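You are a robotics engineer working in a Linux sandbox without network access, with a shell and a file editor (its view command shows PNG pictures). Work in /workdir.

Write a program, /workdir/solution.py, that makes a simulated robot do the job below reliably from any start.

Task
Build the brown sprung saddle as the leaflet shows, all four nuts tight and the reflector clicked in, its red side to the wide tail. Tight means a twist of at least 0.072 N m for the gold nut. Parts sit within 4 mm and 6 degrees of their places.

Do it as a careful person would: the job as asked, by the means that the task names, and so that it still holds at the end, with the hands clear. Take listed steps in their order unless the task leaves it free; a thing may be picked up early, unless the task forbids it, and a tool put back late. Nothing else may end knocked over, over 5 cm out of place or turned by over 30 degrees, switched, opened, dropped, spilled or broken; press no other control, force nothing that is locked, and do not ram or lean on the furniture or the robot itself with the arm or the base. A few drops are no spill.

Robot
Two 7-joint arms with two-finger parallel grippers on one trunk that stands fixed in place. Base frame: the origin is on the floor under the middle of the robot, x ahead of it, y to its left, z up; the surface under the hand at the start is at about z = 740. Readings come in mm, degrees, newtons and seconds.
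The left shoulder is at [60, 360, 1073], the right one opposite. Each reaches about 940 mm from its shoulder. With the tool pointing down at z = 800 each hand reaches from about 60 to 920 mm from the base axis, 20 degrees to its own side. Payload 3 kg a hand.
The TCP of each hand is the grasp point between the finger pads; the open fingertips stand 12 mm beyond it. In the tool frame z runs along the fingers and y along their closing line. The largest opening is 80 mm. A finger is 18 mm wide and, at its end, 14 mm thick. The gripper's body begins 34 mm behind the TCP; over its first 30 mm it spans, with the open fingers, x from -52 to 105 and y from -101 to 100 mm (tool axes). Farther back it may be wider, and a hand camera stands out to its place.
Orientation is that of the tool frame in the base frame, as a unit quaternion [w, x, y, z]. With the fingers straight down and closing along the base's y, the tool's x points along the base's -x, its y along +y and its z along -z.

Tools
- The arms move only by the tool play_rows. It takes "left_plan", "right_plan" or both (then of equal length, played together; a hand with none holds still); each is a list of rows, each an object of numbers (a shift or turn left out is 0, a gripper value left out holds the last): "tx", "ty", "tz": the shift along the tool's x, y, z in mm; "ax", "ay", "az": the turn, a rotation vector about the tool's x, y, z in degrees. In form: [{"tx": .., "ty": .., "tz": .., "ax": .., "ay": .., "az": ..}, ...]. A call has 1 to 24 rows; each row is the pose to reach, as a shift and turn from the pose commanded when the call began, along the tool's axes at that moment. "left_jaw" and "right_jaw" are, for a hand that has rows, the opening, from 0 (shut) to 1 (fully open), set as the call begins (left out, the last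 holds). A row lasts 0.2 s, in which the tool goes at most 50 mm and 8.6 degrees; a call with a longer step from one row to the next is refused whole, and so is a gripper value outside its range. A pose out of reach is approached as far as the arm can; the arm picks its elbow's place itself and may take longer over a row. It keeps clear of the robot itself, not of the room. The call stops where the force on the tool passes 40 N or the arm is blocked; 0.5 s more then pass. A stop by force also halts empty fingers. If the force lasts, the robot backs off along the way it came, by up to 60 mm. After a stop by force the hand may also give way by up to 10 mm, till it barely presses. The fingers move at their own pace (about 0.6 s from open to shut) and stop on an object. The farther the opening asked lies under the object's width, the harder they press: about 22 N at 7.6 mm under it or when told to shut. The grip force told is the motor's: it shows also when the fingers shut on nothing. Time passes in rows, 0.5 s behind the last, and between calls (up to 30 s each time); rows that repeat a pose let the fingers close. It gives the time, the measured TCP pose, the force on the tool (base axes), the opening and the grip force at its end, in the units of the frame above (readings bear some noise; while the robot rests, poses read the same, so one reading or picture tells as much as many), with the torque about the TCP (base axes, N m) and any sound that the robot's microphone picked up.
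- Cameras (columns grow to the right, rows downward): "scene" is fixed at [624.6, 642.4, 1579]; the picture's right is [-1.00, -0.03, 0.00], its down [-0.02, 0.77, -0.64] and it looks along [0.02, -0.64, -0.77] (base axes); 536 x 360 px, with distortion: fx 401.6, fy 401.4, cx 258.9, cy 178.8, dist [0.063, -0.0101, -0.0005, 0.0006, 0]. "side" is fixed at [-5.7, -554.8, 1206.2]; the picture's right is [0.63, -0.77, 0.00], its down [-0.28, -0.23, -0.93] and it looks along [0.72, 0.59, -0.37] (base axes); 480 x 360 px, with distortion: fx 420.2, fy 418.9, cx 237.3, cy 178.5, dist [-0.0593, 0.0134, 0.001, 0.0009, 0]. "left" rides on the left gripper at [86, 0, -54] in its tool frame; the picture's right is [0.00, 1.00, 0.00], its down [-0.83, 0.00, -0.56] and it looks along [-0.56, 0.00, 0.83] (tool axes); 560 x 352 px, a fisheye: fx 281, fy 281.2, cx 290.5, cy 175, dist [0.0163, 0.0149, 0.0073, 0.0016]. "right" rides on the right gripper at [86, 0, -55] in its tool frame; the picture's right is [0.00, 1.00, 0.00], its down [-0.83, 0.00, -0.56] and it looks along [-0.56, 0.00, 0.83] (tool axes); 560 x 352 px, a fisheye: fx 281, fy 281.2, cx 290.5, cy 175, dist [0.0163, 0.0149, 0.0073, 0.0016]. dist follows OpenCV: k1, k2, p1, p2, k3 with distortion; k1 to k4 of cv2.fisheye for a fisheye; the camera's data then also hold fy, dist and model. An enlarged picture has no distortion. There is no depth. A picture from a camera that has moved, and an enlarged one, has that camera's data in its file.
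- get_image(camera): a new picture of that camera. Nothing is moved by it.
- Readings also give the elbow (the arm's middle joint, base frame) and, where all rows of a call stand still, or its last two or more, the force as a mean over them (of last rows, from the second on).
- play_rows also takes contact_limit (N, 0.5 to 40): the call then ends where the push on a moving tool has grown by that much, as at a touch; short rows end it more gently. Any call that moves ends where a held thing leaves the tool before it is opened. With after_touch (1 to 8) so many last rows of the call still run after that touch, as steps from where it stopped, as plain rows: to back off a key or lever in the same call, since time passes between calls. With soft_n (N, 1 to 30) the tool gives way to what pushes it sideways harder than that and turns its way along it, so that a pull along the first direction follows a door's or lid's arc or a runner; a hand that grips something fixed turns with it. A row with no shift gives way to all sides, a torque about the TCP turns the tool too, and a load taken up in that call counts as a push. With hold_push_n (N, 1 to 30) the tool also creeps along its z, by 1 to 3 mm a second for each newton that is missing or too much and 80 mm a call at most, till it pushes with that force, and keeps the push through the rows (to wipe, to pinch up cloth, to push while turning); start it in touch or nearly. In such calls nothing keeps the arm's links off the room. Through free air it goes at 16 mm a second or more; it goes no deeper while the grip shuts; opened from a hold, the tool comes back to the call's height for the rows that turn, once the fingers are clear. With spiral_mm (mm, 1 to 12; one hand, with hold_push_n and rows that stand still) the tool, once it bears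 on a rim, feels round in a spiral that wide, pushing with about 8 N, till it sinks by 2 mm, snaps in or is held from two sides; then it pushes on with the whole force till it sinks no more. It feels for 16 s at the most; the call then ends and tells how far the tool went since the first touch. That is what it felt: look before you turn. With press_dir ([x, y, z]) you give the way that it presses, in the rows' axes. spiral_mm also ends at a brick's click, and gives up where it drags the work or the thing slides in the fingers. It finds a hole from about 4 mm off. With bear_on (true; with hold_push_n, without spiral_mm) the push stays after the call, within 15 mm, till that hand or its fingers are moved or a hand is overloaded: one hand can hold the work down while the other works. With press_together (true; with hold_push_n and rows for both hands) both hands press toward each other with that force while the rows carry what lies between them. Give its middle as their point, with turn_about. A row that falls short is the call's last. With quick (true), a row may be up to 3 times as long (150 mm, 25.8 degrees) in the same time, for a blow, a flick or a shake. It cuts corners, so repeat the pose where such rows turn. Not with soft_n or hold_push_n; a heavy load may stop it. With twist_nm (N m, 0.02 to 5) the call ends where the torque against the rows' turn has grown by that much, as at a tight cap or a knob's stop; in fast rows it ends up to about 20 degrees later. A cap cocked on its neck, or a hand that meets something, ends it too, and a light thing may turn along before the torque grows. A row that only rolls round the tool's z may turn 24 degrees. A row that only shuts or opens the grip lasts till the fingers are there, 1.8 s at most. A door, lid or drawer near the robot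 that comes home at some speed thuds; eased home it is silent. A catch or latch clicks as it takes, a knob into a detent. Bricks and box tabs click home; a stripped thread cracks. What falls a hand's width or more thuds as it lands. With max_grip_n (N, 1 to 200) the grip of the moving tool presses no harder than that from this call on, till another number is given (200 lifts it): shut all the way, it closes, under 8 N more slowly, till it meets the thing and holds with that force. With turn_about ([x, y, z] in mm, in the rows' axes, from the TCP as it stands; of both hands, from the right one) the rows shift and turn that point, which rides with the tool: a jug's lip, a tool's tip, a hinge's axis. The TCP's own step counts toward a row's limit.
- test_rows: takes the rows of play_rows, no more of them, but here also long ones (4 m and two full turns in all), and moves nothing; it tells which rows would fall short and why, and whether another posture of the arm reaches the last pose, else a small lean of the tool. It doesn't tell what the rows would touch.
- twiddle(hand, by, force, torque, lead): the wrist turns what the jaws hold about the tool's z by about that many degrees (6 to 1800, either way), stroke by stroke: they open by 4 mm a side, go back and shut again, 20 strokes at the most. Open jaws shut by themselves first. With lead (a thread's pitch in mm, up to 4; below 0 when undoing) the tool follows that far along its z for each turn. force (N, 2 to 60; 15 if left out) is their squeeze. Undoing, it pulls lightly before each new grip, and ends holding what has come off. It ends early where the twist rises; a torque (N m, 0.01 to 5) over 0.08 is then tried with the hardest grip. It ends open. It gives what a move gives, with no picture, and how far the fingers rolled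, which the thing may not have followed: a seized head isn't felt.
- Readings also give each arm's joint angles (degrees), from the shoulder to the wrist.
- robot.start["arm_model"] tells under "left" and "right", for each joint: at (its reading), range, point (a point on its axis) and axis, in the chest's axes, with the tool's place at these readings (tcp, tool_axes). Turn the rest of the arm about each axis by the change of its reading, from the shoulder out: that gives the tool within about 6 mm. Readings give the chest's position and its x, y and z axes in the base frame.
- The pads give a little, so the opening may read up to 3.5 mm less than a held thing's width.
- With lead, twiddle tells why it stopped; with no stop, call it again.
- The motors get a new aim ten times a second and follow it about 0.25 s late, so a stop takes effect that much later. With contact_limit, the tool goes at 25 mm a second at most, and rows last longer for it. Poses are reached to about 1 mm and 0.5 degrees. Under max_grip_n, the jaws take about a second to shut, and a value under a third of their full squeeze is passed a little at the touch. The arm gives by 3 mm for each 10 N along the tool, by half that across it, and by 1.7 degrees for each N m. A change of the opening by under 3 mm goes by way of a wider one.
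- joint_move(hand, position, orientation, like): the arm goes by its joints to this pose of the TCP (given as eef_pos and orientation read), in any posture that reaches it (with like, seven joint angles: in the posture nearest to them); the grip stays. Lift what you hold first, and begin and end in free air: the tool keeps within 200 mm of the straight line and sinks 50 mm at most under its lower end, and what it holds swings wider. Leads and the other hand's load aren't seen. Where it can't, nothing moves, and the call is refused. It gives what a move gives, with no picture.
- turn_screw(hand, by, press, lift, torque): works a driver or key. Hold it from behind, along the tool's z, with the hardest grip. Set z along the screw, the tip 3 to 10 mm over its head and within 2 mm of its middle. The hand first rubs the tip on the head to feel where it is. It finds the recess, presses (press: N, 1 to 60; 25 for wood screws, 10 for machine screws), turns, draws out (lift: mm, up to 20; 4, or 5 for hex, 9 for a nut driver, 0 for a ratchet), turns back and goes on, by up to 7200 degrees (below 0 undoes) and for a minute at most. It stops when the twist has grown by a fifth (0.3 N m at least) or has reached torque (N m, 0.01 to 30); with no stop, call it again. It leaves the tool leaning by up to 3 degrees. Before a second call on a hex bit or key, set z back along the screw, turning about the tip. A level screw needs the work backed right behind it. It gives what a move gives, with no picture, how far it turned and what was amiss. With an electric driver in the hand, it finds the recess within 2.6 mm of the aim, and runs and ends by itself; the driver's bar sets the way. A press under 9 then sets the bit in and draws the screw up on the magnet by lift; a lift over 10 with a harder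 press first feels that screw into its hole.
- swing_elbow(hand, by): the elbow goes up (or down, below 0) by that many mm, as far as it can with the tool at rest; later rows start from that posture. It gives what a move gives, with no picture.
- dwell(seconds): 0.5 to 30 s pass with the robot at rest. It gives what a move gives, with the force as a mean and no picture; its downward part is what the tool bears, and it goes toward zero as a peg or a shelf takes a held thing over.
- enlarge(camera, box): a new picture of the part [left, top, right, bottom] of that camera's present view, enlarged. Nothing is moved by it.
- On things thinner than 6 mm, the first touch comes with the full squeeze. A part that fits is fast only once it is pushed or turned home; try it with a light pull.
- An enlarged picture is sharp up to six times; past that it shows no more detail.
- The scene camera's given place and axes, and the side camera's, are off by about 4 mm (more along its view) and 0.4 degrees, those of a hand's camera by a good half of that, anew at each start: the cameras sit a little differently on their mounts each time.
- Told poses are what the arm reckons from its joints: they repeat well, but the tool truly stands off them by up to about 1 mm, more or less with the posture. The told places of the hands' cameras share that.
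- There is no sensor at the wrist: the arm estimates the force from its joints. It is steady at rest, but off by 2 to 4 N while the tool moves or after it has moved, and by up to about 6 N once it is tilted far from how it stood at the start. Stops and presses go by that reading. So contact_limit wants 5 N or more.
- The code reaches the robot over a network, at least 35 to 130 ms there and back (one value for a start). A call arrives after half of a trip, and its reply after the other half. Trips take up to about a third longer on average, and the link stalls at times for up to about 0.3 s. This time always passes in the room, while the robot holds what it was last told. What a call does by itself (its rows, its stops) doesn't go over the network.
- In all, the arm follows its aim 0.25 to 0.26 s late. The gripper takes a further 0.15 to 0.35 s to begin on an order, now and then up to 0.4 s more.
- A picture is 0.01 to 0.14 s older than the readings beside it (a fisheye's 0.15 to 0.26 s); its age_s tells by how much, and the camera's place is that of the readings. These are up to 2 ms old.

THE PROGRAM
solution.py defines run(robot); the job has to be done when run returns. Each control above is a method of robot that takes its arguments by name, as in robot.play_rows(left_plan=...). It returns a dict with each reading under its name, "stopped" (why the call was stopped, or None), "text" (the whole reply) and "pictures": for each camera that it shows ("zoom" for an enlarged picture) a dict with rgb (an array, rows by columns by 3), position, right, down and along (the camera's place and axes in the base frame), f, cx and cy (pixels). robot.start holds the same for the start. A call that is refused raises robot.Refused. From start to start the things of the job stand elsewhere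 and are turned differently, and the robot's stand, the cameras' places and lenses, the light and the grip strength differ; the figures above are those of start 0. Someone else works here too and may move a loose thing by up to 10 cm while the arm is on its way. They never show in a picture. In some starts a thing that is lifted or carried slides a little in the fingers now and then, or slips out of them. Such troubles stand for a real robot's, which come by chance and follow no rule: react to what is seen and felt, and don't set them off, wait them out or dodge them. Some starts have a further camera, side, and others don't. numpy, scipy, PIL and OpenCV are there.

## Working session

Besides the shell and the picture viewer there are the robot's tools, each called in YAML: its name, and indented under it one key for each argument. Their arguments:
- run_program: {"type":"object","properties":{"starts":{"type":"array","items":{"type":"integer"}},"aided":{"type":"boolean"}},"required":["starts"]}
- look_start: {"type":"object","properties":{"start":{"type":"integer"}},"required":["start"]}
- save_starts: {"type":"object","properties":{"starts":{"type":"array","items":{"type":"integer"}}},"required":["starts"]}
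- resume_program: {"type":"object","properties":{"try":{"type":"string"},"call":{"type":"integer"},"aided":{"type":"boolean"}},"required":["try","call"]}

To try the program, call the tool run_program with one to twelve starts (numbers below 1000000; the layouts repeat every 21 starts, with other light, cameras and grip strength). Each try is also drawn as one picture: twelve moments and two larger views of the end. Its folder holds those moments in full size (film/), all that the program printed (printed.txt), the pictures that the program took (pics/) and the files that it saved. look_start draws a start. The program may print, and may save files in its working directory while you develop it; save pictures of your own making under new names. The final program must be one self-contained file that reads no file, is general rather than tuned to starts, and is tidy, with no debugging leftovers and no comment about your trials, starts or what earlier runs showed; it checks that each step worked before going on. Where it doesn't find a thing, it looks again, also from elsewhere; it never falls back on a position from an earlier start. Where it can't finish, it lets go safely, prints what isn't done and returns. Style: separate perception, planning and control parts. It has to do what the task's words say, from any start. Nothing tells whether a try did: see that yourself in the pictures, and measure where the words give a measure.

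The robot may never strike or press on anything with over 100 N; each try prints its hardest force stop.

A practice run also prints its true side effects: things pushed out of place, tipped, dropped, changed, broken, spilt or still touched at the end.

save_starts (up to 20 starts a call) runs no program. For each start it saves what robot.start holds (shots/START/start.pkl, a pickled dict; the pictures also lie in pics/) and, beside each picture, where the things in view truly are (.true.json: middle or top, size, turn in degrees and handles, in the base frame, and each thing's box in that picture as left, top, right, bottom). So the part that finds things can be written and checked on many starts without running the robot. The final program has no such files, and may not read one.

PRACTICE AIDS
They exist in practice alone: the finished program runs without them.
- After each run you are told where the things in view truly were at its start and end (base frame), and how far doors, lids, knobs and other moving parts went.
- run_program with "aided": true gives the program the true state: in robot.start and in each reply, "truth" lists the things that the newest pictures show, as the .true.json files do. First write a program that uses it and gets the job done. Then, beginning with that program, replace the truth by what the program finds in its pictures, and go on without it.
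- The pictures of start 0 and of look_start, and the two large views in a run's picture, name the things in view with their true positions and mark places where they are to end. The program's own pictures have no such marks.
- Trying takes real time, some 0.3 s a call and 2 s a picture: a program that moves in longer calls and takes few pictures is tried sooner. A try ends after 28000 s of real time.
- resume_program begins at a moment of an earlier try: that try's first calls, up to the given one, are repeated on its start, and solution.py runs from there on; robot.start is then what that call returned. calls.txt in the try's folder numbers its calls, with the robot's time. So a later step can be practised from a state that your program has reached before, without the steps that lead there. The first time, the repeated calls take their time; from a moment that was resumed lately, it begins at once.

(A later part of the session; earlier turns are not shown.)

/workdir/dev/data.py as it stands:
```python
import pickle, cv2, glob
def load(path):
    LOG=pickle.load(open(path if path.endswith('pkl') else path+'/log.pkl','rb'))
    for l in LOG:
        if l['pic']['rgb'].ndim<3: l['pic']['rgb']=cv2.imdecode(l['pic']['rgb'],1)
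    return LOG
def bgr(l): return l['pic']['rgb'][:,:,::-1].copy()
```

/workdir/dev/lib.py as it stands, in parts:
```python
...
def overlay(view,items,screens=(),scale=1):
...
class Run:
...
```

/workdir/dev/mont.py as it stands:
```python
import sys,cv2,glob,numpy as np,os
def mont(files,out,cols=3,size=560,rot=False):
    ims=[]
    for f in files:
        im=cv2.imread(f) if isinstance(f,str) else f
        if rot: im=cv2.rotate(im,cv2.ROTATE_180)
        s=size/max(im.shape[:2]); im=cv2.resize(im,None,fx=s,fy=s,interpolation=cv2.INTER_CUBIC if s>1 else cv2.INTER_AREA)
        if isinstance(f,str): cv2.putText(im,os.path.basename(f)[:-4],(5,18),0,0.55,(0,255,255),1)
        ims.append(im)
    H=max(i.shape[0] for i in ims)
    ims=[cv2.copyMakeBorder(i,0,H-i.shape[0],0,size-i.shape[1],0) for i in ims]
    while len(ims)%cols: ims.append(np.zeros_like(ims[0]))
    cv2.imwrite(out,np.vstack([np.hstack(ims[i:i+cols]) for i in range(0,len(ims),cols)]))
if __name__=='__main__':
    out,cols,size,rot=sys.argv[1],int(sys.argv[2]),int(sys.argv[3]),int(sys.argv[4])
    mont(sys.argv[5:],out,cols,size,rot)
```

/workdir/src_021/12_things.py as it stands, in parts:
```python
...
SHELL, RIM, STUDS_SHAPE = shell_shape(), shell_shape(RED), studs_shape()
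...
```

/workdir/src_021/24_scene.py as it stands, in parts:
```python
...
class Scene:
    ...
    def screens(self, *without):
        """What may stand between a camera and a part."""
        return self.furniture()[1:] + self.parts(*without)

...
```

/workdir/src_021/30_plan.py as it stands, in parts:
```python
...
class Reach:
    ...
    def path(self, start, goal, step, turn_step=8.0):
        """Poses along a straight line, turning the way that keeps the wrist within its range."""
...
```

run_program:
  starts: [2,8,10,7,1,15,4,6,9,11,17,19]
  aided: true

```text
start 2: the program ran to its end; ended at 1660 s after 913 calls; force stops 0; side effects: none; picture: runs/021_start2/film.png
truly, at the start (base frame, mm): wide coil spring middle [643.0, 246.0, 775.0], turned -105.0 degrees; large spring cap middle [655.0, 116.0, 761.0], turned 80.0 degrees; wide coil spring middle [563.0, 296.0, 775.0], turned -111.0 degrees; large spring cap middle [506.0, -35.0, 746.0], turned -2.0 degrees; slim coil spring middle [666.0, -354.0, 775.0], turned -89.0 degrees; small spring cap middle [821.0, -287.0, 763.0], turned -179.0 degrees; slim coil spring middle [603.0, -398.0, 775.0], turned -28.0 degrees; small spring cap middle [518.0, -259.0, 749.0], turned 46.0 degrees; rail frame middle [765.0, 195.0, 770.0], turned -90.0 degrees; gold nut middle [700.0, -240.0, 768.0], turned -90.0 degrees; gold nut middle [700.0, -295.0, 768.0], turned -73.0 degrees; gold nut middle [752.0, -240.0, 768.0], turned -56.0 degrees; gold nut middle [752.0, -295.0, 768.0], turned -39.0 degrees; tail reflector middle [888.0, 31.0, 760.0], turned 93.0 degrees; brown saddle middle [690.0, -50.0, 825.0], turned -90.0 degrees; saddle work board middle [690.0, -50.0, 777.0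], turned -90.0 degrees
truly, at the end (base frame, mm): wide coil spring middle [633.0, 9.0, 853.0], turned -113.0 degrees; large spring cap middle [634.0, 9.0, 877.0], turned 127.0 degrees; wide coil spring middle [629.0, -100.0, 853.0], turned -109.0 degrees; large spring cap middle [630.0, -100.0, 877.0], turned -5.0 degrees; slim coil spring middle [750.0, -18.0, 853.0], turned -94.0 degrees; small spring cap middle [748.0, -83.0, 877.0], turned -142.0 degrees; slim coil spring middle [747.0, -84.0, 853.0], turned -3.0 degrees; small spring cap middle [751.0, -18.0, 877.0], turned 48.0 degrees; rail frame middle [689.0, -49.0, 892.0], turned -92.0 degrees; gold nut middle [751.0, -18.0, 893.0], turned -125.0 degrees; gold nut middle [634.0, 9.0, 893.0], turned -38.0 degrees; gold nut middle [748.0, -84.0, 893.0], turned -57.0 degrees; gold nut middle [629.0, -101.0, 893.0], turned -21.0 degrees; tail reflector middle [584.0, -44.0, 850.0], turned -93.0 degrees
[807] reflector: the fingers met something on their way down
[869] reflector: it does not go down onto its seat
[913] The saddle is built.
calls 913 time 1660.1

start 8: the program ran to its end; ended at 1732 s after 880 calls; force stops 0; side effects: none; picture: runs/021_start8/film.png
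truly, at the start (base frame, mm): wide coil spring middle [457.0, 18.0, 763.0], turned 73.0 degrees; large spring cap middle [600.0, 85.0, 764.0], turned -90.0 degrees; wide coil spring middle [554.0, 163.0, 775.0], turned -176.0 degrees; large spring cap middle [497.0, 228.0, 758.0], turned -88.0 degrees; slim coil spring middle [462.0, -322.0, 763.0], turned -121.0 degrees; small spring cap middle [812.0, -122.0, 749.0], turned -11.0 degrees; slim coil spring middle [729.0, -439.0, 775.0], turned 75.0 degrees; small spring cap middle [636.0, -412.0, 758.0], turned 169.0 degrees; rail frame middle [715.0, 145.0, 770.0], turned -90.0 degrees; gold nut middle [650.0, -290.0, 768.0], turned -90.0 degrees; gold nut middle [650.0, -345.0, 768.0], turned -73.0 degrees; gold nut middle [702.0, -290.0, 768.0], turned -56.0 degrees; gold nut middle [702.0, -345.0, 768.0], turned -39.0 degrees; tail reflector middle [793.0, -315.0, 772.0], turned -94.0 degrees; brown saddle middle [640.0, -100.0, 825.0], turned -90.0 degrees; saddle work board middle [640.0, -100.0, 777.0], turned -90.0 degrees
truly, at the end (base frame, mm): wide coil spring middle [577.0, -149.0, 853.0], turned 68.0 degrees; large spring cap middle [577.0, -150.0, 877.0], turned -92.0 degrees; wide coil spring middle [584.0, -41.0, 853.0], turned -175.0 degrees; large spring cap middle [584.0, -40.0, 877.0], turned -91.0 degrees; slim coil spring middle [696.0, -134.0, 853.0], turned -152.0 degrees; small spring cap middle [697.0, -135.0, 877.0], turned -19.0 degrees; slim coil spring middle [700.0, -70.0, 853.0], turned 74.0 degrees; small spring cap middle [700.0, -70.0, 877.0], turned 165.0 degrees; rail frame middle [637.0, -99.0, 892.0], turned -93.0 degrees; gold nut middle [697.0, -135.0, 893.0],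 turned 179.0 degrees; gold nut middle [701.0, -70.0, 893.0], turned -119.0 degrees; gold nut middle [585.0, -40.0, 893.0], turned 3.0 degrees; gold nut middle [578.0, -150.0, 893.0], turned 1.0 degrees; tail reflector middle [533.0, -92.0, 850.0], turned -93.0 degrees
[267] small cap: the fingers met something on their way down
[880] The saddle is built.
calls 880 time 1731.6

start 10: the program ran to its end; ended at 1397 s after 802 calls; force stops 0; side effects: none; picture: runs/021_start10/film.png
truly, at the start (base frame, mm): wide coil spring middle [602.0, 167.0, 775.0], turned -10.0 degrees; large spring cap middle [874.0, 87.0, 746.0], turned -85.0 degrees; wide coil spring middle [503.0, 168.0, 768.0], turned 121.0 degrees; large spring cap middle [514.0, 321.0, 749.0], turned -85.0 degrees; slim coil spring middle [630.0, -208.0, 775.0], turned -40.0 degrees; small spring cap middle [634.0, -346.0, 758.0], turned 152.0 degrees; slim coil spring middle [513.0, -248.0, 763.0], turned -164.0 degrees; small spring cap middle [862.0, -303.0, 749.0], turned 169.0 degrees; rail frame middle [765.0, 245.0, 770.0], turned -90.0 degrees; gold nut middle [700.0, -190.0, 768.0], turned -90.0 degrees; gold nut middle [700.0, -245.0, 768.0], turned -73.0 degrees; gold nut middle [752.0, -190.0, 768.0], turned -56.0 degrees; gold nut middle [752.0, -245.0, 768.0], turned -39.0 degrees; tail reflector middle [696.0, -340.0, 772.0], turned -141.0 degrees; brown saddle middle [690.0, 0.0, 825.0], turned -90.0 degrees; saddle work board middle [690.0, 0.0, 777.0], turned -90.0 degrees
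truly, at the end (base frame, mm): wide coil spring middle [631.0, 57.0, 853.0], turned 8.0 degrees; large spring cap middle [629.0, -53.0, 877.0], turned -90.0 degrees; wide coil spring middle [628.0, -53.0, 853.0], turned 125.0 degrees; large spring cap middle [631.0, 57.0, 877.0], turned -91.0 degrees; slim coil spring middle [747.0, -32.0, 853.0], turned -45.0 degrees; small spring cap middle [748.0, 33.0, 877.0], turned 150.0 degrees; slim coil spring middle [749.0, 33.0, 853.0], turned -169.0 degrees; small spring cap middle [747.0, -33.0, 877.0], turned 149.0 degrees; rail frame middle [688.0, 1.0, 892.0], turned -91.0 degrees; gold nut middle [749.0, 33.0, 893.0], turned -137.0 degrees; gold nut middle [631.0, 57.0, 893.0], turned -29.0 degrees; gold nut middle [629.0, -53.0, 893.0], turned -53.0 degrees; gold nut middle [748.0, -33.0, 893.0], turned -76.0 degrees; tail reflector middle [582.0, 3.0, 850.0], turned -91.0 degrees
[802] The saddle is built.
calls 802 time 1397.2

start 7: the program ran to its end; ended at 1394 s after 783 calls; force stops 0; side effects: none; picture: runs/021_start7/film.png
truly, at the start (base frame, mm): wide coil spring middle [602.0, 98.0, 775.0], turned 76.0 degrees; large spring cap middle [663.0, 224.0, 758.0], turned 110.0 degrees; wide coil spring middle [593.0, 247.0, 775.0], turned -27.0 degrees; large spring cap middle [672.0, 75.0, 758.0], turned -108.0 degrees; slim coil spring middle [557.0, -347.0, 763.0], turned -161.0 degrees; small spring cap middle [661.0, -364.0, 758.0], turned 89.0 degrees; slim coil spring middle [849.0, -394.0, 775.0], turned -29.0 degrees; small spring cap middle [674.0, -439.0, 758.0], turned -77.0 degrees; rail frame middle [815.0, 145.0, 770.0], turned -90.0 degrees; gold nut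 middle [750.0, -290.0, 768.0], turned -90.0 degrees; gold nut middle [750.0, -345.0, 768.0], turned -73.0 degrees; gold nut middle [802.0, -290.0, 768.0], turned -56.0 degrees; gold nut middle [802.0, -345.0, 768.0], turned -39.0 degrees; tail reflector middle [746.0, -407.0, 772.0], turned -166.0 degrees; brown saddle middle [740.0, -100.0, 825.0], turned -90.0 degrees; saddle work board middle [740.0, -100.0, 777.0], turned -90.0 degrees
truly, at the end (base frame, mm): wide coil spring middle [683.0, -41.0, 853.0], turned 73.0 degrees; large spring cap middle [680.0, -151.0, 877.0], turned 108.0 degrees; wide coil spring middle [680.0, -150.0, 853.0], turned -31.0 degrees; large spring cap middle [683.0, -41.0, 877.0], turned -108.0 degrees; slim coil spring middle [798.0, -132.0, 853.0], turned -163.0 degrees; small spring cap middle [798.0, -132.0, 877.0], turned 81.0 degrees; slim coil spring middle [800.0, -68.0, 853.0], turned -33.0 degrees; small spring cap middle [800.0, -67.0, 877.0], turned -76.0 degrees; rail frame middle [739.0, -98.0, 892.0], turned -92.0 degrees; gold nut middle [680.0, -151.0, 893.0], turned -74.0 degrees; gold nut middle [798.0, -133.0, 893.0], turned -93.0 degrees; gold nut middle [801.0, -67.0, 893.0], turned -102.0 degrees; gold nut middle [683.0, -41.0, 893.0], turned 10.0 degrees; tail reflector middle [633.0, -94.0, 850.0], turned -92.0 degrees
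[115] large cap: it has slipped out of the fingers
[783] The saddle is built.
calls 783 time 1393.5

start 1: the program ran to its end; ended at 1931 s after 1064 calls; force stops 0; side effects: sprung reflector is still touched; picture: runs/021_start1/film.png
truly, at the start (base frame, mm): wide coil spring middle [501.0, 110.0, 775.0], turned -124.0 degrees; large spring cap middle [600.0, 85.0, 764.0], turned -90.0 degrees; wide coil spring middle [528.0, 240.0, 775.0], turned -173.0 degrees; large spring cap middle [586.0, 246.0, 758.0], turned -178.0 degrees; slim coil spring middle [577.0, -413.0, 775.0], turned 37.0 degrees; small spring cap middle [473.0, -392.0, 753.0], turned 57.0 degrees; slim coil spring middle [652.0, -445.0, 775.0], turned -134.0 degrees; small spring cap middle [717.0, -437.0, 758.0], turned 111.0 degrees; rail frame middle [715.0, 145.0, 770.0], turned -90.0 degrees; gold nut middle [650.0, -290.0, 768.0], turned -90.0 degrees; gold nut middle [650.0, -345.0, 768.0], turned -73.0 degrees; gold nut middle [702.0, -290.0, 768.0], turned -56.0 degrees; gold nut middle [702.0, -345.0, 768.0], turned -39.0 degrees; tail reflector middle [843.0, -394.0, 745.0], turned -103.0 degrees; brown saddle middle [640.0, -100.0, 825.0], turned -90.0 degrees
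truly, at the end (base frame, mm): wide coil spring middle [574.0, -152.0, 853.0], turned -125.0 degrees; large spring cap middle [574.0, -152.0, 877.0], turned -90.0 degrees; wide coil spring middle [579.0, -44.0, 853.0], turned 178.0 degrees; large spring cap middle [579.0, -43.0, 877.0], turned 179.0 degrees; slim coil spring middle [696.0, -70.0, 853.0], turned 39.0 degrees; small spring cap middle [693.0, -135.0, 877.0], turned 44.0 degrees; slim coil spring middle [693.0, -135.0, 853.0], turned -138.0 degrees; small spring cap middle [697.0, -70.0, 877.0], turned 108.0 degrees; rail frame middle [634.0, -100.0, 892.0], turned -92.0 degrees; gold nut middle [579.0, -43.0, 893.0], turned -51.0 degrees; gold nut middle [696.0, -70.0, 893.0], turned -128.0 degrees; gold nut middle [693.0, -136.0, 893.0], turned -8.0 degrees; gold nut middle [575.0, -152.0, 893.0], turned 7.0 degrees; tail reflector middle [538.0, -96.0, 876.0], turned -92.0 degrees; brown saddle middle [637.0, -100.0, 825.0], turned -93.0 degrees; saddle work board middle [640.0, -100.0, 777.0], turned -90.0 degrees
[183] small cap: the fingers met something on their way down
[851] reflector: it does not go down onto its seat
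[904] reflector: it does not go down onto its seat
[997] reflector: it does not sit on its seat
[1064] reflector: it does not go down onto its seat
 try: _run(Spy(robot))
         ~~~~^^^^^^^^^^^^
  File "solution.py", line 1980, in run
    while steps and builder.install(*steps[0]):
                    ~~~~~~~~~~~~~~~^^^^^^^^^^^
  File "solution.py", line 2107, in install
    return _install(self,kind,seat)
  File "solution.py", line 1718, in install
    print(f"{kind.name}: {trouble}")
    ~~~~~^^^^^^^^^^^^^^^^^^^^^^^^^^^
  File "solution.py", line 2035, in print
    if DEV['troubles']>MAXTROUBLE and sys._getframe(1).f_code.co_name=='install': raise RuntimeError('too many troubles')
                                                                                  ^^^^^^^^^^^^^^^^^^^^^^^^^^^^^^^^^^^^^^^
RuntimeError: too many troubles

calls 1064 time 1931.4

start 15: the program ran to its end; ended at 1494 s after 827 calls; force stops 0; side effects: none; picture: runs/021_start15/film.png
truly, at the start (base frame, mm): wide coil spring middle [544.0, 173.0, 775.0], turned 85.0 degrees; large spring cap middle [519.0, 337.0, 752.0], turned -120.0 degrees; wide coil spring middle [615.0, 328.0, 775.0], turned -43.0 degrees; large spring cap middle [639.0, 212.0, 758.0], turned -47.0 degrees; slim coil spring middle [867.0, -102.0, 763.0], turned 83.0 degrees; small spring cap middle [814.0, -190.0, 762.0], turned 178.0 degrees; slim coil spring middle [894.0, -281.0, 757.0], turned -83.0 degrees; small spring cap middle [566.0, -216.0, 758.0], turned 87.0 degrees; rail frame middle [765.0, 245.0, 770.0], turned -90.0 degrees; gold nut middle [700.0, -190.0, 768.0], turned -90.0 degrees; gold nut middle [700.0, -245.0, 768.0], turned -73.0 degrees; gold nut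 middle [752.0, -190.0, 768.0], turned -56.0 degrees; gold nut middle [752.0, -245.0, 768.0], turned -39.0 degrees; tail reflector middle [618.0, -333.0, 772.0], turned -111.0 degrees; brown saddle middle [690.0, 0.0, 825.0], turned -90.0 degrees; saddle work board middle [690.0, 0.0, 777.0], turned -90.0 degrees
truly, at the end (base frame, mm): wide coil spring middle [632.0, 57.0, 853.0], turned 79.0 degrees; large spring cap middle [633.0, 58.0, 877.0], turned -126.0 degrees; wide coil spring middle [632.0, -52.0, 853.0], turned -48.0 degrees; large spring cap middle [632.0, -52.0, 877.0], turned -48.0 degrees; slim coil spring middle [750.0, -31.0, 853.0], turned 77.0 degrees; small spring cap middle [750.0, -31.0, 877.0], turned 173.0 degrees; slim coil spring middle [750.0, 34.0, 853.0], turned -11.0 degrees; small spring cap middle [750.0, 34.0, 877.0], turned 85.0 degrees; rail frame middle [690.0, 2.0, 892.0], turned -90.0 degrees; gold nut middle [633.0, 57.0, 893.0], turned -72.0 degrees; gold nut middle [750.0, -32.0, 893.0], turned -134.0 degrees; gold nut middle [751.0, 34.0, 893.0], turned -119.0 degrees; gold nut middle [632.0, -53.0, 893.0], turned -41.0 degrees; tail reflector middle [585.0, 3.0, 850.0], turned -90.0 degrees
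[827] The saddle is built.
calls 827 time 1494.0

start 4: the program ran to its end; ended at 1282 s after 733 calls; force stops 0; side effects: none; picture: runs/021_start4/film.png
truly, at the start (base frame, mm): wide coil spring middle [541.0, 59.0, 775.0], turned 101.0 degrees; large spring cap middle [569.0, 142.0, 758.0], turned -89.0 degrees; wide coil spring middle [574.0, 256.0, 775.0], turned -138.0 degrees; large spring cap middle [649.0, 121.0, 758.0], turned -73.0 degrees; slim coil spring middle [783.0, -407.0, 775.0], turned 178.0 degrees; small spring cap middle [505.0, -46.0, 746.0], turned 104.0 degrees; slim coil spring middle [632.0, -444.0, 775.0], turned 105.0 degrees; small spring cap middle [547.0, -325.0, 758.0], turned 141.0 degrees; rail frame middle [765.0, 145.0, 770.0], turned -90.0 degrees; gold nut middle [700.0, -290.0, 768.0], turned -90.0 degrees; gold nut middle [700.0, -345.0, 768.0], turned -73.0 degrees; gold nut middle [752.0, -290.0, 768.0], turned -56.0 degrees; gold nut middle [752.0, -345.0, 768.0], turned -39.0 degrees; tail reflector middle [867.0, -399.0, 760.0], turned -9.0 degrees; brown saddle middle [690.0, -100.0, 825.0], turned -90.0 degrees
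truly, at the end (base frame, mm): wide coil spring middle [633.0, -44.0, 853.0], turned 97.0 degrees; large spring cap middle [633.0, -43.0, 877.0], turned -91.0 degrees; wide coil spring middle [631.0, -152.0, 853.0], turned -143.0 degrees; large spring cap middle [631.0, -152.0, 877.0], turned -74.0 degrees; slim coil spring middle [750.0, -132.0, 853.0], turned 170.0 degrees; small spring cap middle [751.0, -67.0, 877.0], turned 103.0 degrees; slim coil spring middle [750.0, -67.0, 853.0], turned 105.0 degrees; small spring cap middle [750.0, -133.0, 877.0], turned 139.0 degrees; rail frame middle [690.0, -99.0, 892.0], turned -91.0 degrees; gold nut middle [751.0, -67.0, 893.0], turned -102.0 degrees; gold nut middle [750.0, -133.0, 893.0], turned -116.0 degrees; gold nut middle [632.0, -153.0, 893.0], turned -95.0 degrees; gold nut middle [634.0, -43.0, 893.0], turned 5.0 degrees; tail reflector middle [867.0, -399.0, 760.0], turned -9.0 degrees; brown saddle middle [693.0, -99.0, 825.0], turned -91.0 degrees; saddle work board middle [690.0, -100.0, 777.0], turned -90.0 degrees
[733] nut: no hand can turn it
[733] nut: no hand can turn it
[733] nut: no hand can turn it
[733] nut: no hand can turn it
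[733] nut: no hand can turn it
 try: _run(Spy(robot))
         ~~~~^^^^^^^^^^^^
  File "solution.py", line 1980, in run
    while steps and builder.install(*steps[0]):
                    ~~~~~~~~~~~~~~~^^^^^^^^^^^
  File "solution.py", line 2107, in install
    return _install(self,kind,seat)
  File "solution.py", line 1718, in install
    print(f"{kind.name}: {trouble}")
    ~~~~~^^^^^^^^^^^^^^^^^^^^^^^^^^^
  File "solution.py", line 2035, in print
    if DEV['troubles']>MAXTROUBLE and sys._getframe(1).f_code.co_name=='install': raise RuntimeError('too many troubles')
                                                                                  ^^^^^^^^^^^^^^^^^^^^^^^^^^^^^^^^^^^^^^^
RuntimeError: too many troubles

calls 733 time 1282.5

start 6: the program ran to its end; ended at 1383 s after 781 calls; force stops 0; side effects: none; picture: runs/021_start6/film.png
truly, at the start (base frame, mm): wide coil spring middle [548.0, 205.0, 775.0], turned -62.0 degrees; large spring cap middle [550.0, 135.0, 764.0], turned -90.0 degrees; wide coil spring middle [473.0, 296.0, 775.0], turned 8.0 degrees; large spring cap middle [413.0, 197.0, 749.0], turned 145.0 degrees; slim coil spring middle [407.0, -239.0, 763.0], turned 104.0 degrees; small spring cap middle [406.0, -130.0, 746.0], turned 33.0 degrees; slim coil spring middle [434.0, -378.0, 775.0], turned 9.0 degrees; small spring cap middle [561.0, -387.0, 758.0], turned 69.0 degrees; rail frame middle [665.0, 195.0, 770.0], turned -90.0 degrees; gold nut middle [600.0, -240.0, 768.0], turned -90.0 degrees; gold nut middle [600.0, -295.0, 768.0], turned -73.0 degrees; gold nut middle [652.0, -240.0, 768.0], turned -56.0 degrees; gold nut middle [652.0, -295.0, 768.0], turned -39.0 degrees; tail reflector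 middle [469.0, -197.0, 772.0], turned 4.0 degrees; brown saddle middle [590.0, -50.0, 825.0], turned -90.0 degrees; saddle work board middle [590.0, -50.0, 777.0], turned -90.0 degrees
truly, at the end (base frame, mm): wide coil spring middle [527.0, -100.0, 853.0], turned -62.0 degrees; large spring cap middle [528.0, -101.0, 877.0], turned -71.0 degrees; wide coil spring middle [534.0, 8.0, 853.0], turned 3.0 degrees; large spring cap middle [534.0, 8.0, 877.0], turned 143.0 degrees; slim coil spring middle [646.0, -86.0, 853.0], turned 97.0 degrees; small spring cap middle [651.0, -21.0, 877.0], turned 30.0 degrees; slim coil spring middle [650.0, -21.0, 853.0], turned 7.0 degrees; small spring cap middle [646.0, -86.0, 877.0], turned 68.0 degrees; rail frame middle [588.0, -50.0, 892.0], turned -93.0 degrees; gold nut middle [647.0, -86.0, 893.0], turned -158.0 degrees; gold nut middle [534.0, 9.0, 893.0], turned -2.0 degrees; gold nut middle [651.0, -21.0, 893.0], turned -76.0 degrees; gold nut middle [528.0, -101.0, 893.0], turned 0.0 degrees; tail reflector middle [483.0, -43.0, 850.0], turned -93.0 degrees
[781] The saddle is built.
calls 781 time 1382.7

start 9: the program ran to its end; ended at 1556 s after 869 calls; force stops 0; side effects: none; picture: runs/021_start9/film.png
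truly, at the start (base frame, mm): wide coil spring middle [544.0, 280.0, 775.0], turned 44.0 degrees; large spring cap middle [634.0, 276.0, 758.0], turned -131.0 degrees; wide coil spring middle [571.0, 137.0, 775.0], turned 42.0 degrees; large spring cap middle [650.0, 110.0, 758.0], turned -18.0 degrees; slim coil spring middle [618.0, -379.0, 775.0], turned 18.0 degrees; small spring cap middle [828.0, -245.0, 762.0], turned 59.0 degrees; slim coil spring middle [676.0, -360.0, 775.0], turned 12.0 degrees; small spring cap middle [827.0, -345.0, 758.0], turned 34.0 degrees; rail frame middle [765.0, 195.0, 770.0], turned -90.0 degrees; gold nut middle [700.0, -240.0, 768.0], turned -90.0 degrees; gold nut middle [700.0, -295.0, 768.0], turned -73.0 degrees; gold nut middle [752.0, -240.0, 768.0], turned -56.0 degrees; gold nut middle [752.0, -295.0, 768.0], turned -39.0 degrees; tail reflector middle [558.0, -365.0, 772.0], turned -116.0 degrees; brown saddle middle [690.0, -50.0, 825.0], turned -90.0 degrees
truly, at the end (base frame, mm): wide coil spring middle [630.0, 3.0, 853.0], turned 46.0 degrees; large spring cap middle [631.0, 3.0, 877.0], turned -129.0 degrees; wide coil spring middle [627.0, -105.0, 853.0], turned 67.0 degrees; large spring cap middle [628.0, -106.0, 877.0], turned -28.0 degrees; slim coil spring middle [747.0, -22.0, 853.0], turned 18.0 degrees; small spring cap middle [745.0, -87.0, 877.0], turned 66.0 degrees; slim coil spring middle [745.0, -87.0, 853.0], turned 38.0 degrees; small spring cap middle [747.0, -22.0, 877.0], turned 36.0 degrees; rail frame middle [686.0, -53.0, 892.0], turned -92.0 degrees; gold nut middle [748.0, -22.0, 893.0], turned -131.0 degrees; gold nut middle [631.0, 4.0, 893.0], turned 46.0 degrees; gold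 nut middle [627.0, -106.0, 893.0], turned -107.0 degrees; gold nut middle [746.0, -88.0, 893.0], turned -122.0 degrees; tail reflector middle [581.0, -49.0, 850.0], turned -93.0 degrees
[29] wide spring: it is no longer where it was
[239] small cap: it does not go down onto its seat
[869] The saddle is built.
calls 869 time 1556.1

start 11: the program ran to its end; ended at 1797 s after 931 calls; force stops 0; side effects: none; picture: runs/021_start11/film.png
truly, at the start (base frame, mm): wide coil spring middle [642.0, 351.0, 775.0], turned 83.0 degrees; large spring cap middle [675.0, 220.0, 758.0], turned 175.0 degrees; wide coil spring middle [608.0, 280.0, 775.0], turned -144.0 degrees; large spring cap middle [557.0, 163.0, 746.0], turned -137.0 degrees; slim coil spring middle [559.0, -34.0, 763.0], turned 14.0 degrees; small spring cap middle [568.0, 87.0, 749.0], turned 90.0 degrees; slim coil spring middle [765.0, -298.0, 775.0], turned -8.0 degrees; small spring cap middle [658.0, -321.0, 758.0], turned 88.0 degrees; rail frame middle [815.0, 245.0, 770.0], turned -90.0 degrees; gold nut middle [750.0, -190.0, 768.0], turned -90.0 degrees; gold nut middle [750.0, -245.0, 768.0], turned -73.0 degrees; gold nut middle [802.0, -190.0, 768.0], turned -56.0 degrees; gold nut middle [802.0, -245.0, 768.0], turned -39.0 degrees; tail reflector middle [872.0, -170.0, 772.0], turned 83.0 degrees; brown saddle middle [740.0, 0.0, 825.0], turned -90.0 degrees
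truly, at the end (base frame, mm): wide coil spring middle [689.0, 59.0, 853.0], turned 81.0 degrees; large spring cap middle [690.0, 59.0, 877.0], turned 172.0 degrees; wide coil spring middle [684.0, -51.0, 853.0], turned -149.0 degrees; large spring cap middle [684.0, -51.0, 877.0], turned -137.0 degrees; slim coil spring middle [802.0, -35.0, 853.0], turned 13.0 degrees; small spring cap middle [806.0, 31.0, 877.0], turned -92.0 degrees; slim coil spring middle [806.0, 31.0, 853.0], turned 44.0 degrees; small spring cap middle [802.0, -35.0, 877.0], turned 93.0 degrees; rail frame middle [744.0, 1.0, 892.0], turned -93.0 degrees; gold nut middle [803.0, -36.0, 893.0], turned -155.0 degrees; gold nut middle [690.0, 59.0, 893.0], turned 2.0 degrees; gold nut middle [684.0, -51.0, 893.0], turned -75.0 degrees; gold nut middle [807.0, 30.0, 893.0], turned -19.0 degrees; tail reflector middle [872.0, -170.0, 772.0], turned 83.0 degrees; brown saddle middle [747.0, 1.0, 825.0], turned -93.0 degrees; saddle work board middle [740.0, 0.0, 777.0], turned -90.0 degrees
[876] reflector: the fingers did not close on it as they should
[888] reflector: the fingers did not close on it as they should
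[895] reflector: it is no longer where it was
[925] reflector: it is no longer where it was
[931] reflector: it is no longer where it was
 try: _run(Spy(robot))
         ~~~~^^^^^^^^^^^^
  File "solution.py", line 1980, in run
    while steps and builder.install(*steps[0]):
                    ~~~~~~~~~~~~~~~^^^^^^^^^^^
  File "solution.py", line 2107, in install
    return _install(self,kind,seat)
  File "solution.py", line 1718, in install
    print(f"{kind.name}: {trouble}")
    ~~~~~^^^^^^^^^^^^^^^^^^^^^^^^^^^
  File "solution.py", line 2035, in print
    if DEV['troubles']>MAXTROUBLE and sys._getframe(1).f_code.co_name=='install': raise RuntimeError('too many troubles')
                                                                                  ^^^^^^^^^^^^^^^^^^^^^^^^^^^^^^^^^^^^^^^
RuntimeError: too many troubles

calls 931 time 1797.0

start 17: the program ran to its end; ended at 648 s after 298 calls; force stops 0; side effects: sprung spring2 on the floor; picture: runs/021_start17/film.png
truly, at the start (base frame, mm): wide coil spring middle [577.0, 129.0, 775.0], turned 124.0 degrees; large spring cap middle [646.0, 137.0, 760.0], turned -176.0 degrees; wide coil spring middle [594.0, 235.0, 775.0], turned -141.0 degrees; large spring cap middle [503.0, 53.0, 746.0], turned -84.0 degrees; slim coil spring middle [893.0, -392.0, 757.0], turned 92.0 degrees; small spring cap middle [515.0, -359.0, 748.0], turned 23.0 degrees; slim coil spring middle [605.0, -253.0, 775.0], turned -36.0 degrees; small spring cap middle [510.0, -201.0, 746.0], turned -106.0 degrees; rail frame middle [765.0, 145.0, 770.0], turned -90.0 degrees; gold nut middle [700.0, -290.0, 768.0], turned -90.0 degrees; gold nut middle [700.0, -345.0, 768.0], turned -73.0 degrees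; gold nut middle [752.0, -290.0, 768.0], turned -56.0 degrees; gold nut middle [752.0, -345.0, 768.0], turned -39.0 degrees; tail reflector middle [866.0, -309.0, 760.0], turned -76.0 degrees; brown saddle middle [690.0, -100.0, 825.0], turned -90.0 degrees; saddle work board middle [690.0, -100.0, 777.0], turned -90.0 degrees
truly, at the end (base frame, mm): wide coil spring middle [628.0, -50.0, 853.0], turned 130.0 degrees; large spring cap middle [646.0, 137.0, 758.0], turned -177.0 degrees; wide coil spring middle [637.0, -159.0, 853.0], turned -131.0 degrees; large spring cap middle [503.0, 53.0, 746.0], turned -84.0 degrees; slim coil spring middle [771.0, 630.0, 17.0], turned 13.0 degrees; small spring cap middle [515.0, -359.0, 748.0], turned 23.0 degrees; slim coil spring middle [748.0, -63.0, 853.0], turned -35.0 degrees; small spring cap middle [510.0, -201.0, 746.0], turned -106.0 degrees; rail frame middle [765.0, 145.0, 770.0], turned -90.0 degrees; gold nut middle [700.0, -290.0, 768.0], turned -90.0 degrees; gold nut middle [700.0, -345.0, 768.0], turned -73.0 degrees; gold nut middle [752.0, -290.0, 768.0], turned -56.0 degrees; gold nut middle [752.0, -345.0, 768.0], turned -39.0 degrees; tail reflector middle [866.0, -309.0, 760.0], turned -76.0 degrees; brown saddle middle [693.0, -100.0, 825.0], turned -86.0 degrees; saddle leaflet middle [980.0, -26.0, 873.0], turned -92.0 degrees
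[111] slim spring: it does not go down onto its seat
[186] slim spring: it does not go down onto its seat
[228] slim spring: it cannot be lined up with its seat
[243] slim spring: it has slipped out of the fingers
[298] slim spring: none is to be found where a hand can take it
 try: _run(Spy(robot))
         ~~~~^^^^^^^^^^^^
  File "solution.py", line 1980, in run
    while steps and builder.install(*steps[0]):
                    ~~~~~~~~~~~~~~~^^^^^^^^^^^
  File "solution.py", line 2107, in install
    return _install(self,kind,seat)
  File "solution.py", line 1718, in install
    print(f"{kind.name}: {trouble}")
    ~~~~~^^^^^^^^^^^^^^^^^^^^^^^^^^^
  File "solution.py", line 2035, in print
    if DEV['troubles']>MAXTROUBLE and sys._getframe(1).f_code.co_name=='install': raise RuntimeError('too many troubles')
                                                                                  ^^^^^^^^^^^^^^^^^^^^^^^^^^^^^^^^^^^^^^^
RuntimeError: too many troubles

calls 298 time 647.6

start 19: the program ran to its end; ended at 1436 s after 784 calls; force stops 0; side effects: none; picture: runs/021_start19/film.png
truly, at the start (base frame, mm): wide coil spring middle [413.0, 298.0, 775.0], turned -56.0 degrees; large spring cap middle [500.0, 285.0, 764.0], turned -90.0 degrees; wide coil spring middle [496.0, 358.0, 775.0], turned 58.0 degrees; large spring cap middle [419.0, 438.0, 758.0], turned 60.0 degrees; slim coil spring middle [540.0, -233.0, 775.0], turned -5.0 degrees; small spring cap middle [449.0, -241.0, 758.0], turned 91.0 degrees; slim coil spring middle [727.0, -24.0, 763.0], turned 92.0 degrees; small spring cap middle [498.0, -51.0, 758.0], turned -127.0 degrees; rail frame middle [615.0, 345.0, 770.0], turned -90.0 degrees; gold nut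 middle [550.0, -90.0, 768.0], turned -90.0 degrees; gold nut middle [550.0, -145.0, 768.0], turned -73.0 degrees; gold nut middle [602.0, -90.0, 768.0], turned -56.0 degrees; gold nut middle [602.0, -145.0, 768.0], turned -39.0 degrees; tail reflector middle [685.0, -193.0, 772.0], turned 93.0 degrees; brown saddle middle [540.0, 100.0, 825.0], turned -90.0 degrees
truly, at the end (base frame, mm): wide coil spring middle [482.0, 157.0, 853.0], turned -60.0 degrees; large spring cap middle [479.0, 48.0, 877.0], turned -89.0 degrees; wide coil spring middle [478.0, 48.0, 853.0], turned 58.0 degrees; large spring cap middle [482.0, 157.0, 877.0], turned 58.0 degrees; slim coil spring middle [599.0, 132.0, 853.0], turned -8.0 degrees; small spring cap middle [599.0, 132.0, 877.0], turned 90.0 degrees; slim coil spring middle [597.0, 67.0, 853.0], turned 63.0 degrees; small spring cap middle [597.0, 67.0, 877.0], turned -149.0 degrees; rail frame middle [537.0, 101.0, 892.0], turned -92.0 degrees; gold nut middle [482.0, 158.0, 893.0], turned -66.0 degrees; gold nut middle [599.0, 132.0, 893.0], turned -77.0 degrees; gold nut middle [597.0, 66.0, 893.0], turned 24.0 degrees; gold nut middle [479.0, 48.0, 893.0], turned -26.0 degrees; tail reflector middle [432.0, 104.0, 850.0], turned -91.0 degrees
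[28] wide spring: the right arm could not get to its place
[784] The saddle is built.
calls 784 time 1436.3
```

```bash
cd /workdir; du -sh runs; df -h . | tail -1; awk '/========= reflector/{f=1} f' runs/021_start1/dev.txt | cut -c1-230 | head -90
```

```text
2.2G	runs
/dev/vda        252G  3.7G   78G   5% /
[789 1403s] ========= reflector [-108.    0.   20.]
[789 1403s] #193 plan_pick/likeliest 4s [ 844.  -391.6  744.3] cost 21.8 right lean 11 turn -12 str 683 griplean 103 skew 0 spare True
[789 1403s] #194 plan_pick/likeliest 0s [824.3 335.1 763.9] cost 5.2 left lean 21 turn -125 str 622 griplean 0 skew 0 spare False
[789 1403s] #195 plan_pick/likeliest 0s [783.6 346.2 756.1] cost 2.9 left lean 6 turn -78 str 652 griplean 0 skew 0 spare False
[789 1403s] #196 plan_pick/likeliest 1s [ 514.9 -146.7  766.7] NONE
[789 1403s] #197 plan_pick/likeliest 0s [685.2  -3.9 769.9] NONE
[793 1415s] #198 fit_part/refit 0s reflector [ 843.7 -391.9  746.1] tilt 91 sup 0.59 err [0.7 2.1 1.1] truetilt 90 dyaw -147 moved [-0.2 -0.3  1.8]
[793 1415s] #199 spot_parts/inspect 2s 
        reflector [ 843.7 -391.9  746.2] tilt 91 sup 0.60 err [0.7 2.1 1.2] truetilt 90 dyaw -134
[793 1415s] #200 polished/inspect 2s reflector [ 843.7 -391.9  746.2] tilt 91 sup 0.60 err [0.7 2.1 1.2] truetilt 90 dyaw -134 moved [0. 0. 0.]
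[793 1415s] #201 plan_pick/choose 3s [ 843.7 -391.9  746.2] cost 20.8 right lean 12 turn -13 str 673 griplean 103 skew 0 spare True
[795 1424s] #202 fit_part/pick_up 0s reflector [ 843.5 -392.2  746.3] tilt 90 sup 0.58 err [0.5 1.8 1.3] truetilt 90 dyaw -100 moved [-0.2 -0.3  0.1]
[797 1427s]    ease True short [0.5 0.3 0.5] F [-0.2, -0.4, 0.3] w 68.0
[798 1428s]    jaws 55.1 grip 34.2 F [0.9, -0.6, -0.7] off [ 0.3 -0.2 -0.4]
[801 1436s]     reply ["stopped in row 4 (right hand): the force on the tool changed by as much as was asked; the commanded pose now lies on the row's line, as far along as t"]  {'contact_limit': 12}
[801 1436s]    ease False short [0.3 0.4 3.4] F [-1.4, -1.0, 1.0] w 55.1
[802 1436s]    ease True short [0.6 0.2 3.2] F [-2.3, 1.7, 5.8] w 55.1
[804 1440s] #203 plan_pick/likeliest 0s [824.3 335.1 763.9] cost 5.2 left lean 21 turn -125 str 622 griplean 0 skew 0 spare False
[804 1440s] #204 plan_pick/likeliest 0s [783.6 346.2 756.1] cost 2.9 left lean 6 turn -78 str 652 griplean 0 skew 0 spare False
[804 1440s] #205 plan_pick/likeliest 1s [ 514.9 -146.7  766.7] NONE
[804 1440s] #206 plan_pick/likeliest 0s [685.2  -3.9 769.9] NONE
[804 1440s] #207 plan_pick/likeliest 2s [ 739.7 -395.8  756.6] cost 12.6 right lean 38 turn 60 str 680 griplean 52 skew 0 spare False
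[808 1448s] #208 fit_part/refit 0s reflector [ 739.2 -395.8  758.3] tilt 91 sup 0.59 err [0.2 1.2 1.3] truetilt 90 dyaw 170 moved [-0.4  0.   1.7]
[808 1448s] #209 spot_parts/inspect 7s 
        reflector [ 739.2 -395.8  758.3] tilt 91 sup 0.59 err [0.2 1.2 1.3] truetilt 90 dyaw 169
[808 1448s] #210 polished/inspect 2s reflector [ 739.2 -395.8  758.3] tilt 91 sup 0.59 err [0.2 1.2 1.3] truetilt 90 dyaw 167 moved [ 0. -0.  0.]
[808 1448s] #211 plan_pick/choose 3s [ 739.2 -395.8  758.3] cost 12.6 right lean 39 turn 60 str 683 griplean 52 skew 0 spare False
[810 1462s] #212 fit_part/pick_up 0s reflector [ 739.8 -395.   758.3] tilt 92 sup 0.64 err [0.8 2.  1.3] truetilt 90 dyaw -178 moved [0.6 0.8 0. ]
[812 1465s]    ease True short [ 0.6 -0.2  0.4] F [2.5, -0.1, 0.7] w 68.0
[813 1467s]    jaws 55.1 grip 34.5 F [2.7, -0.4, 0.6] off [ 0.6 -0.2  0.4]
[819 1478s] #213 fit_held/line_up 0s moved [-1.3  0.   0.5] axis [ 0. -1. -0.] reflector [537.5 -75.2 875.5] tilt 1 sup 0.68 err [0.5 4.8 2.5] truetilt 5 dyaw 0
[819 1478s] #214 fit_saddle/line_up 0s moved [1.2 1.6 2.9] -0.4 sup 0.54 n 230 err [0.4 0.9 2.3] yaw -0.9/-3.0
[821 1481s]     reply ["stopped in row 6 (right hand): the force on the tool changed by as much as was asked; the commanded pose now lies on the row's line, as far along as t"]  {'contact_limit': 18}
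[821 1481s]    ease False short [ 0.4  0.2 19.2] F [0.6, -1.3, 1.1] w 55.1
[822 1482s]     reply ["stopped in row 4 (right hand): the force on the tool changed by as much as was asked; the commanded pose now lies on the row's line, as far along as t"]  {'contact_limit': 24}
[822 1482s]    ease False short [ 0.2 -0.4 18.6] F [1.2, -1.5, 4.7] w 55.1
[823 1483s]    ease True short [ 0.1  0.  -1.6] F [0.4, -1.5, -1.6] w 55.1
[828 1488s] #215 fit_held/line_up 0s moved [-0.1  0.   0.2] axis [ 0.1 -1.3 -0.1] reflector [537.1 -73.5 876.5] tilt 1 sup 0.68 err [1.1 4.5 2.5] truetilt 4 dyaw 1
[828 1488s] #216 fit_saddle/line_up 0s moved [-0.1  0.3  0.1] -0.1 sup 0.53 n 224 err [0.4 1.2 2.4] yaw -1.0/-3.0
[830 1492s]     reply ["stopped in row 6 (right hand): the force on the tool changed by as much as was asked; the commanded pose now lies on the row's line, as far along as t"]  {'contact_limit': 18}
[830 1492s]    ease False short [-0.1  0.  18.8] F [1.0, -0.6, 1.5] w 55.1
[831 1493s]     reply ["stopped in row 4 (right hand): the force on the tool changed by as much as was asked; the commanded pose now lies on the row's line, as far along as t"]  {'contact_limit': 24}
[831 1493s]    ease False short [ 0.5  0.  19. ] F [1.7, -1.3, 2.6] w 55.1
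[832 1494s]    ease True short [ 0.3 -0.1 -1.3] F [1.3, -2.1, -2.4] w 55.1
[837 1499s] #217 fit_held/line_up 0s moved [-0.1 -0.   0.1] axis [-0.  -0.7  0. ] reflector [ 536.1 -122.7  877.2] tilt 1 sup 0.69 err [1.1 5.3 2.2] truetilt 3 dyaw 1
[837 1499s] #218 fit_saddle/line_up 0s moved [-0.4  1.2 -0.1] -0.3 sup 0.54 n 224 err [-0.   2.4  2.3] yaw -1.2/-3.0
[839 1502s]     reply ["stopped in row 6 (right hand): the force on the tool changed by as much as was asked; the commanded pose now lies on the row's line, as far along as t"]  {'contact_limit': 18}
[839 1502s]    ease False short [ 0.1  0.2 19.2] F [0.4, -1.7, 0.3] w 55.1
[840 1503s]     reply ["stopped in row 4 (right hand): the force on the tool changed by as much as was asked; the commanded pose now lies on the row's line, as far along as t"]  {'contact_limit': 24}
[840 1503s]    ease False short [-0.2 -0.3 18.9] F [0.7, -1.8, 2.0] w 55.1
[841 1504s]    ease True short [ 0.4  0.1 -1.3] F [1.3, -1.4, -3.1] w 55.1
[846 1509s] #219 fit_held/line_up 0s moved [-0.  0.  0.] axis [-0.  -0.1  0. ] reflector [537.7 -71.4 876.6] tilt 0 sup 0.71 err [0.7 4.6 2.6] truetilt 2 dyaw 1
[846 1509s] #220 fit_saddle/line_up 0s moved [0.5 1.4 0. ] -0.3 sup 0.62 n 224 err [0.5 3.8 2.3] yaw -1.6/-2.0
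[848 1512s]     reply ["stopped in row 6 (right hand): the force on the tool changed by as much as was asked; the commanded pose now lies on the row's line, as far along as t"]  {'contact_limit': 18}
[848 1512s]    ease False short [-0.3 -0.2 19. ] F [1.1, -1.1, -0.3] w 55.1
[849 1514s]     reply ["stopped in row 4 (right hand): the force on the tool changed by as much as was asked; the commanded pose now lies on the row's line, as far along as t"]  {'contact_limit': 24}
[849 1514s]    ease False short [ 0.1 -0.3 18.8] F [0.5, -1.5, 1.2] w 55.1
[850 1514s]    ease True short [-0.4  0.1 -1.1] F [0.3, -1.2, -2.8] w 55.1
[851 1516s] PRINT reflector: it does not go down onto its seat
[854 1524s]     reply ["stopped in row 4 (right hand): the force on the tool changed by as much as was asked; the commanded pose now lies on the row's line, as far along as t"]  {'contact_limit': 12}
[854 1524s]    ease False short [-1.   0.7  7.1] F [2.3, -1.1, -0.7] w 55.1
[855 1525s]     reply ["stopped in row 2 (right hand): the force on the tool changed by as much as was asked; the commanded pose now lies on the row's line, as far along as t"]  {'contact_limit': 12}
[855 1525s]    ease False short [-1.   0.9  6.7] F [2.8, -0.7, -0.6] w 55.1
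[857 1528s] #221 plan_pick/likeliest 0s [824.3 335.1 763.9] cost 5.3 left lean 21 turn -125 str 622 griplean 0 skew 0 spare False
[857 1528s] #222 plan_pick/likeliest 0s [783.6 346.2 756.1] cost 2.9 left lean 6 turn -78 str 652 griplean 0 skew 0 spare False
[857 1528s] #223 plan_pick/likeliest 1s [ 514.9 -146.7  766.7] NONE
[857 1528s] #224 plan_pick/likeliest 0s [685.2  -3.9 769.9] NONE
[857 1528s] #225 plan_pick/likeliest 2s [541.9 123.9 760. ] cost 9.4 right lean 52 turn 120 str 683 griplean 38 skew 0 spare True
[861 1536s] #226 fit_part/refit 0s reflector [542.5 122.5 759.7] tilt 91 sup 0.61 err [0.5 1.5 2.7] truetilt 90 dyaw 150 moved [ 0.5 -1.4 -0.3]
[861 1536s] #227 spot_parts/inspect 3s 
        reflector [542.5 122.5 759.7] tilt 91 sup 0.61 err [0.5 1.5 2.7] truetilt 90 dyaw 150
[861 1536s] #228 polished/inspect 1s reflector [542.5 122.5 759.7] tilt 91 sup 0.61 err [0.5 1.5 2.7] truetilt 90 dyaw 148 moved [ 0. -0.  0.]
[861 1536s] #229 plan_pick/choose 2s [542.5 122.5 759.7] cost 13.2 right lean 39 turn 121 str 659 griplean 52 skew 0 spare False
[863 1544s] #230 fit_part/pick_up 0s reflector [541.5 124.  759.9] tilt 92 sup 0.64 err [-0.5  3.   2.9] truetilt 90 dyaw 162 moved [-1.   1.4  0.2]
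[865 1547s]    ease True short [ 0.5 -0.   0.7] F [2.3, -1.3, -0.6] w 68.0
[866 1549s]    jaws 55.1 grip 34.4 F [2.2, -1.1, -0.5] off [ 0.5 -0.   0.5]
[872 1559s] #231 fit_held/line_up 0s moved [-0.4 -0.   0.2] axis [-0.   0.3  0. ] reflector [ 536.5 -118.8  877.6] tilt 0 sup 0.68 err [1.5 5.2 2.6] truetilt 1 dyaw 1
[872 1559s] #232 fit_saddle/line_up 0s moved [0.5 0.2 0.1] -0.0 sup 0.61 n 224 err [1.  4.  2.4] yaw -1.6/-2.0
[874 1562s]     reply ["stopped in row 6 (right hand): the force on the tool changed by as much as was asked; the commanded pose now lies on the row's line, as far along as t"]  {'contact_limit': 18}
[874 1562s]    ease False short [ 0.3  0.2 19.2] F [1.9, -1.4, 1.5] w 55.1
[875 1564s]     reply ["stopped in row 4 (right hand): the force on the tool changed by as much as was asked; the commanded pose now lies on the row's line, as far along as t"]  {'contact_limit': 24}
[875 1564s]    ease False short [ 0.2 -0.1 19. ] F [0.4, -2.3, 1.8] w 55.1
[876 1564s]    ease True short [ 0.  -0.2 -1.5] F [0.3, -1.7, -2.4] w 55.1
[881 1570s] #233 fit_held/line_up 0s moved [-0.1 -0.  -0.1] axis [ 0.1  0.1 -0.1] reflector [537.4 -69.  876.5] tilt 0 sup 0.68 err [0.4 5.  2.5] truetilt 1 dyaw 1
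[881 1570s] #234 fit_saddle/line_up 0s moved [ 0.1 -0.  -0.1] 0.0 sup 0.65 n 224 err [1.1 4.  2.3] yaw -1.6/-2.0
[883 1573s]     reply ["stopped in row 6 (right hand): the force on the tool changed by as much as was asked; the commanded pose now lies on the row's line, as far along as t"]  {'contact_limit': 18}
[883 1573s]    ease False short [ 0.7  0.3 19.1] F [0.1, -1.5, 0.5] w 55.1
[884 1574s]     reply ["stopped in row 4 (right hand): the force on the tool changed by as much as was asked; the commanded pose now lies on the row's line, as far along as t"]  {'contact_limit': 24}
[884 1574s]    ease False short [ 0.3 -0.5 18.9] F [2.1, -0.6, 1.7] w 55.1
[885 1575s]    ease True short [ 0.1 -0.1 -1. ] F [1.8, -0.1, -3.0] w 55.1
```

```bash
cd /workdir; cat > /tmp/v2.py <<'E'
import sys; sys.path.insert(0,'dev')
from lib import *
R=Run(sys.argv[1]); ims=[]
for k in map(int,sys.argv[2:]):
    e=R[k]; f=e['f']
    if f=='fit_saddle':
        sc,V=e['args'][:2]
        for v in V: ims.append(overlay(v,[(STUDS_SHAPE,e['out'].at)],sc.screens()))
    elif f=='fit_held':
        for v in e['args'][1]: ims.append(overlay(v,[(e['out'].kind.shape,e['out'].at)]))
    elif f=='fit_part':
        for v in e['args'][2]: ims.append(overlay(v,[(e['out'].kind.shape,e['out'].at)],e['args'][3]))
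    elif f=='polished':
        for v in e['args'][1]: ims.append(overlay(v,[(e['out'].kind.shape,e['out'].at)],e['args'][2]))
    elif f=='spot_parts':
        for v in e['args'][1]: ims.append(overlay(v,[(p.kind.shape,p.at) for p in e['out']]))
n=len(ims); cols=min(n,4) if n>4 else min(n,2) if n==4 else n
mont(ims,'/tmp/a.png',cols,int(os.environ.get('SZ',480 if n>4 else 640)))
E
cp /tmp/v2.py dev/show.py; python3 dev/show.py 021_start1/ 213 214 220 234
```

```text
Traceback (most recent call last):
  File "/workdir/dev/show.py", line 3, in <module>
    R=Run(sys.argv[1]); ims=[]
  File "/workdir/dev/lib.py", line 33, in __init__
    vars(s).update(pickle.load(open(d+'/log.pkl','rb')))
                               ~~~~^^^^^^^^^^^^^^^^^^^
FileNotFoundError: [Errno 2] No such file or directory: '/workdir/runs/021_start1/film/log.pkl'
```

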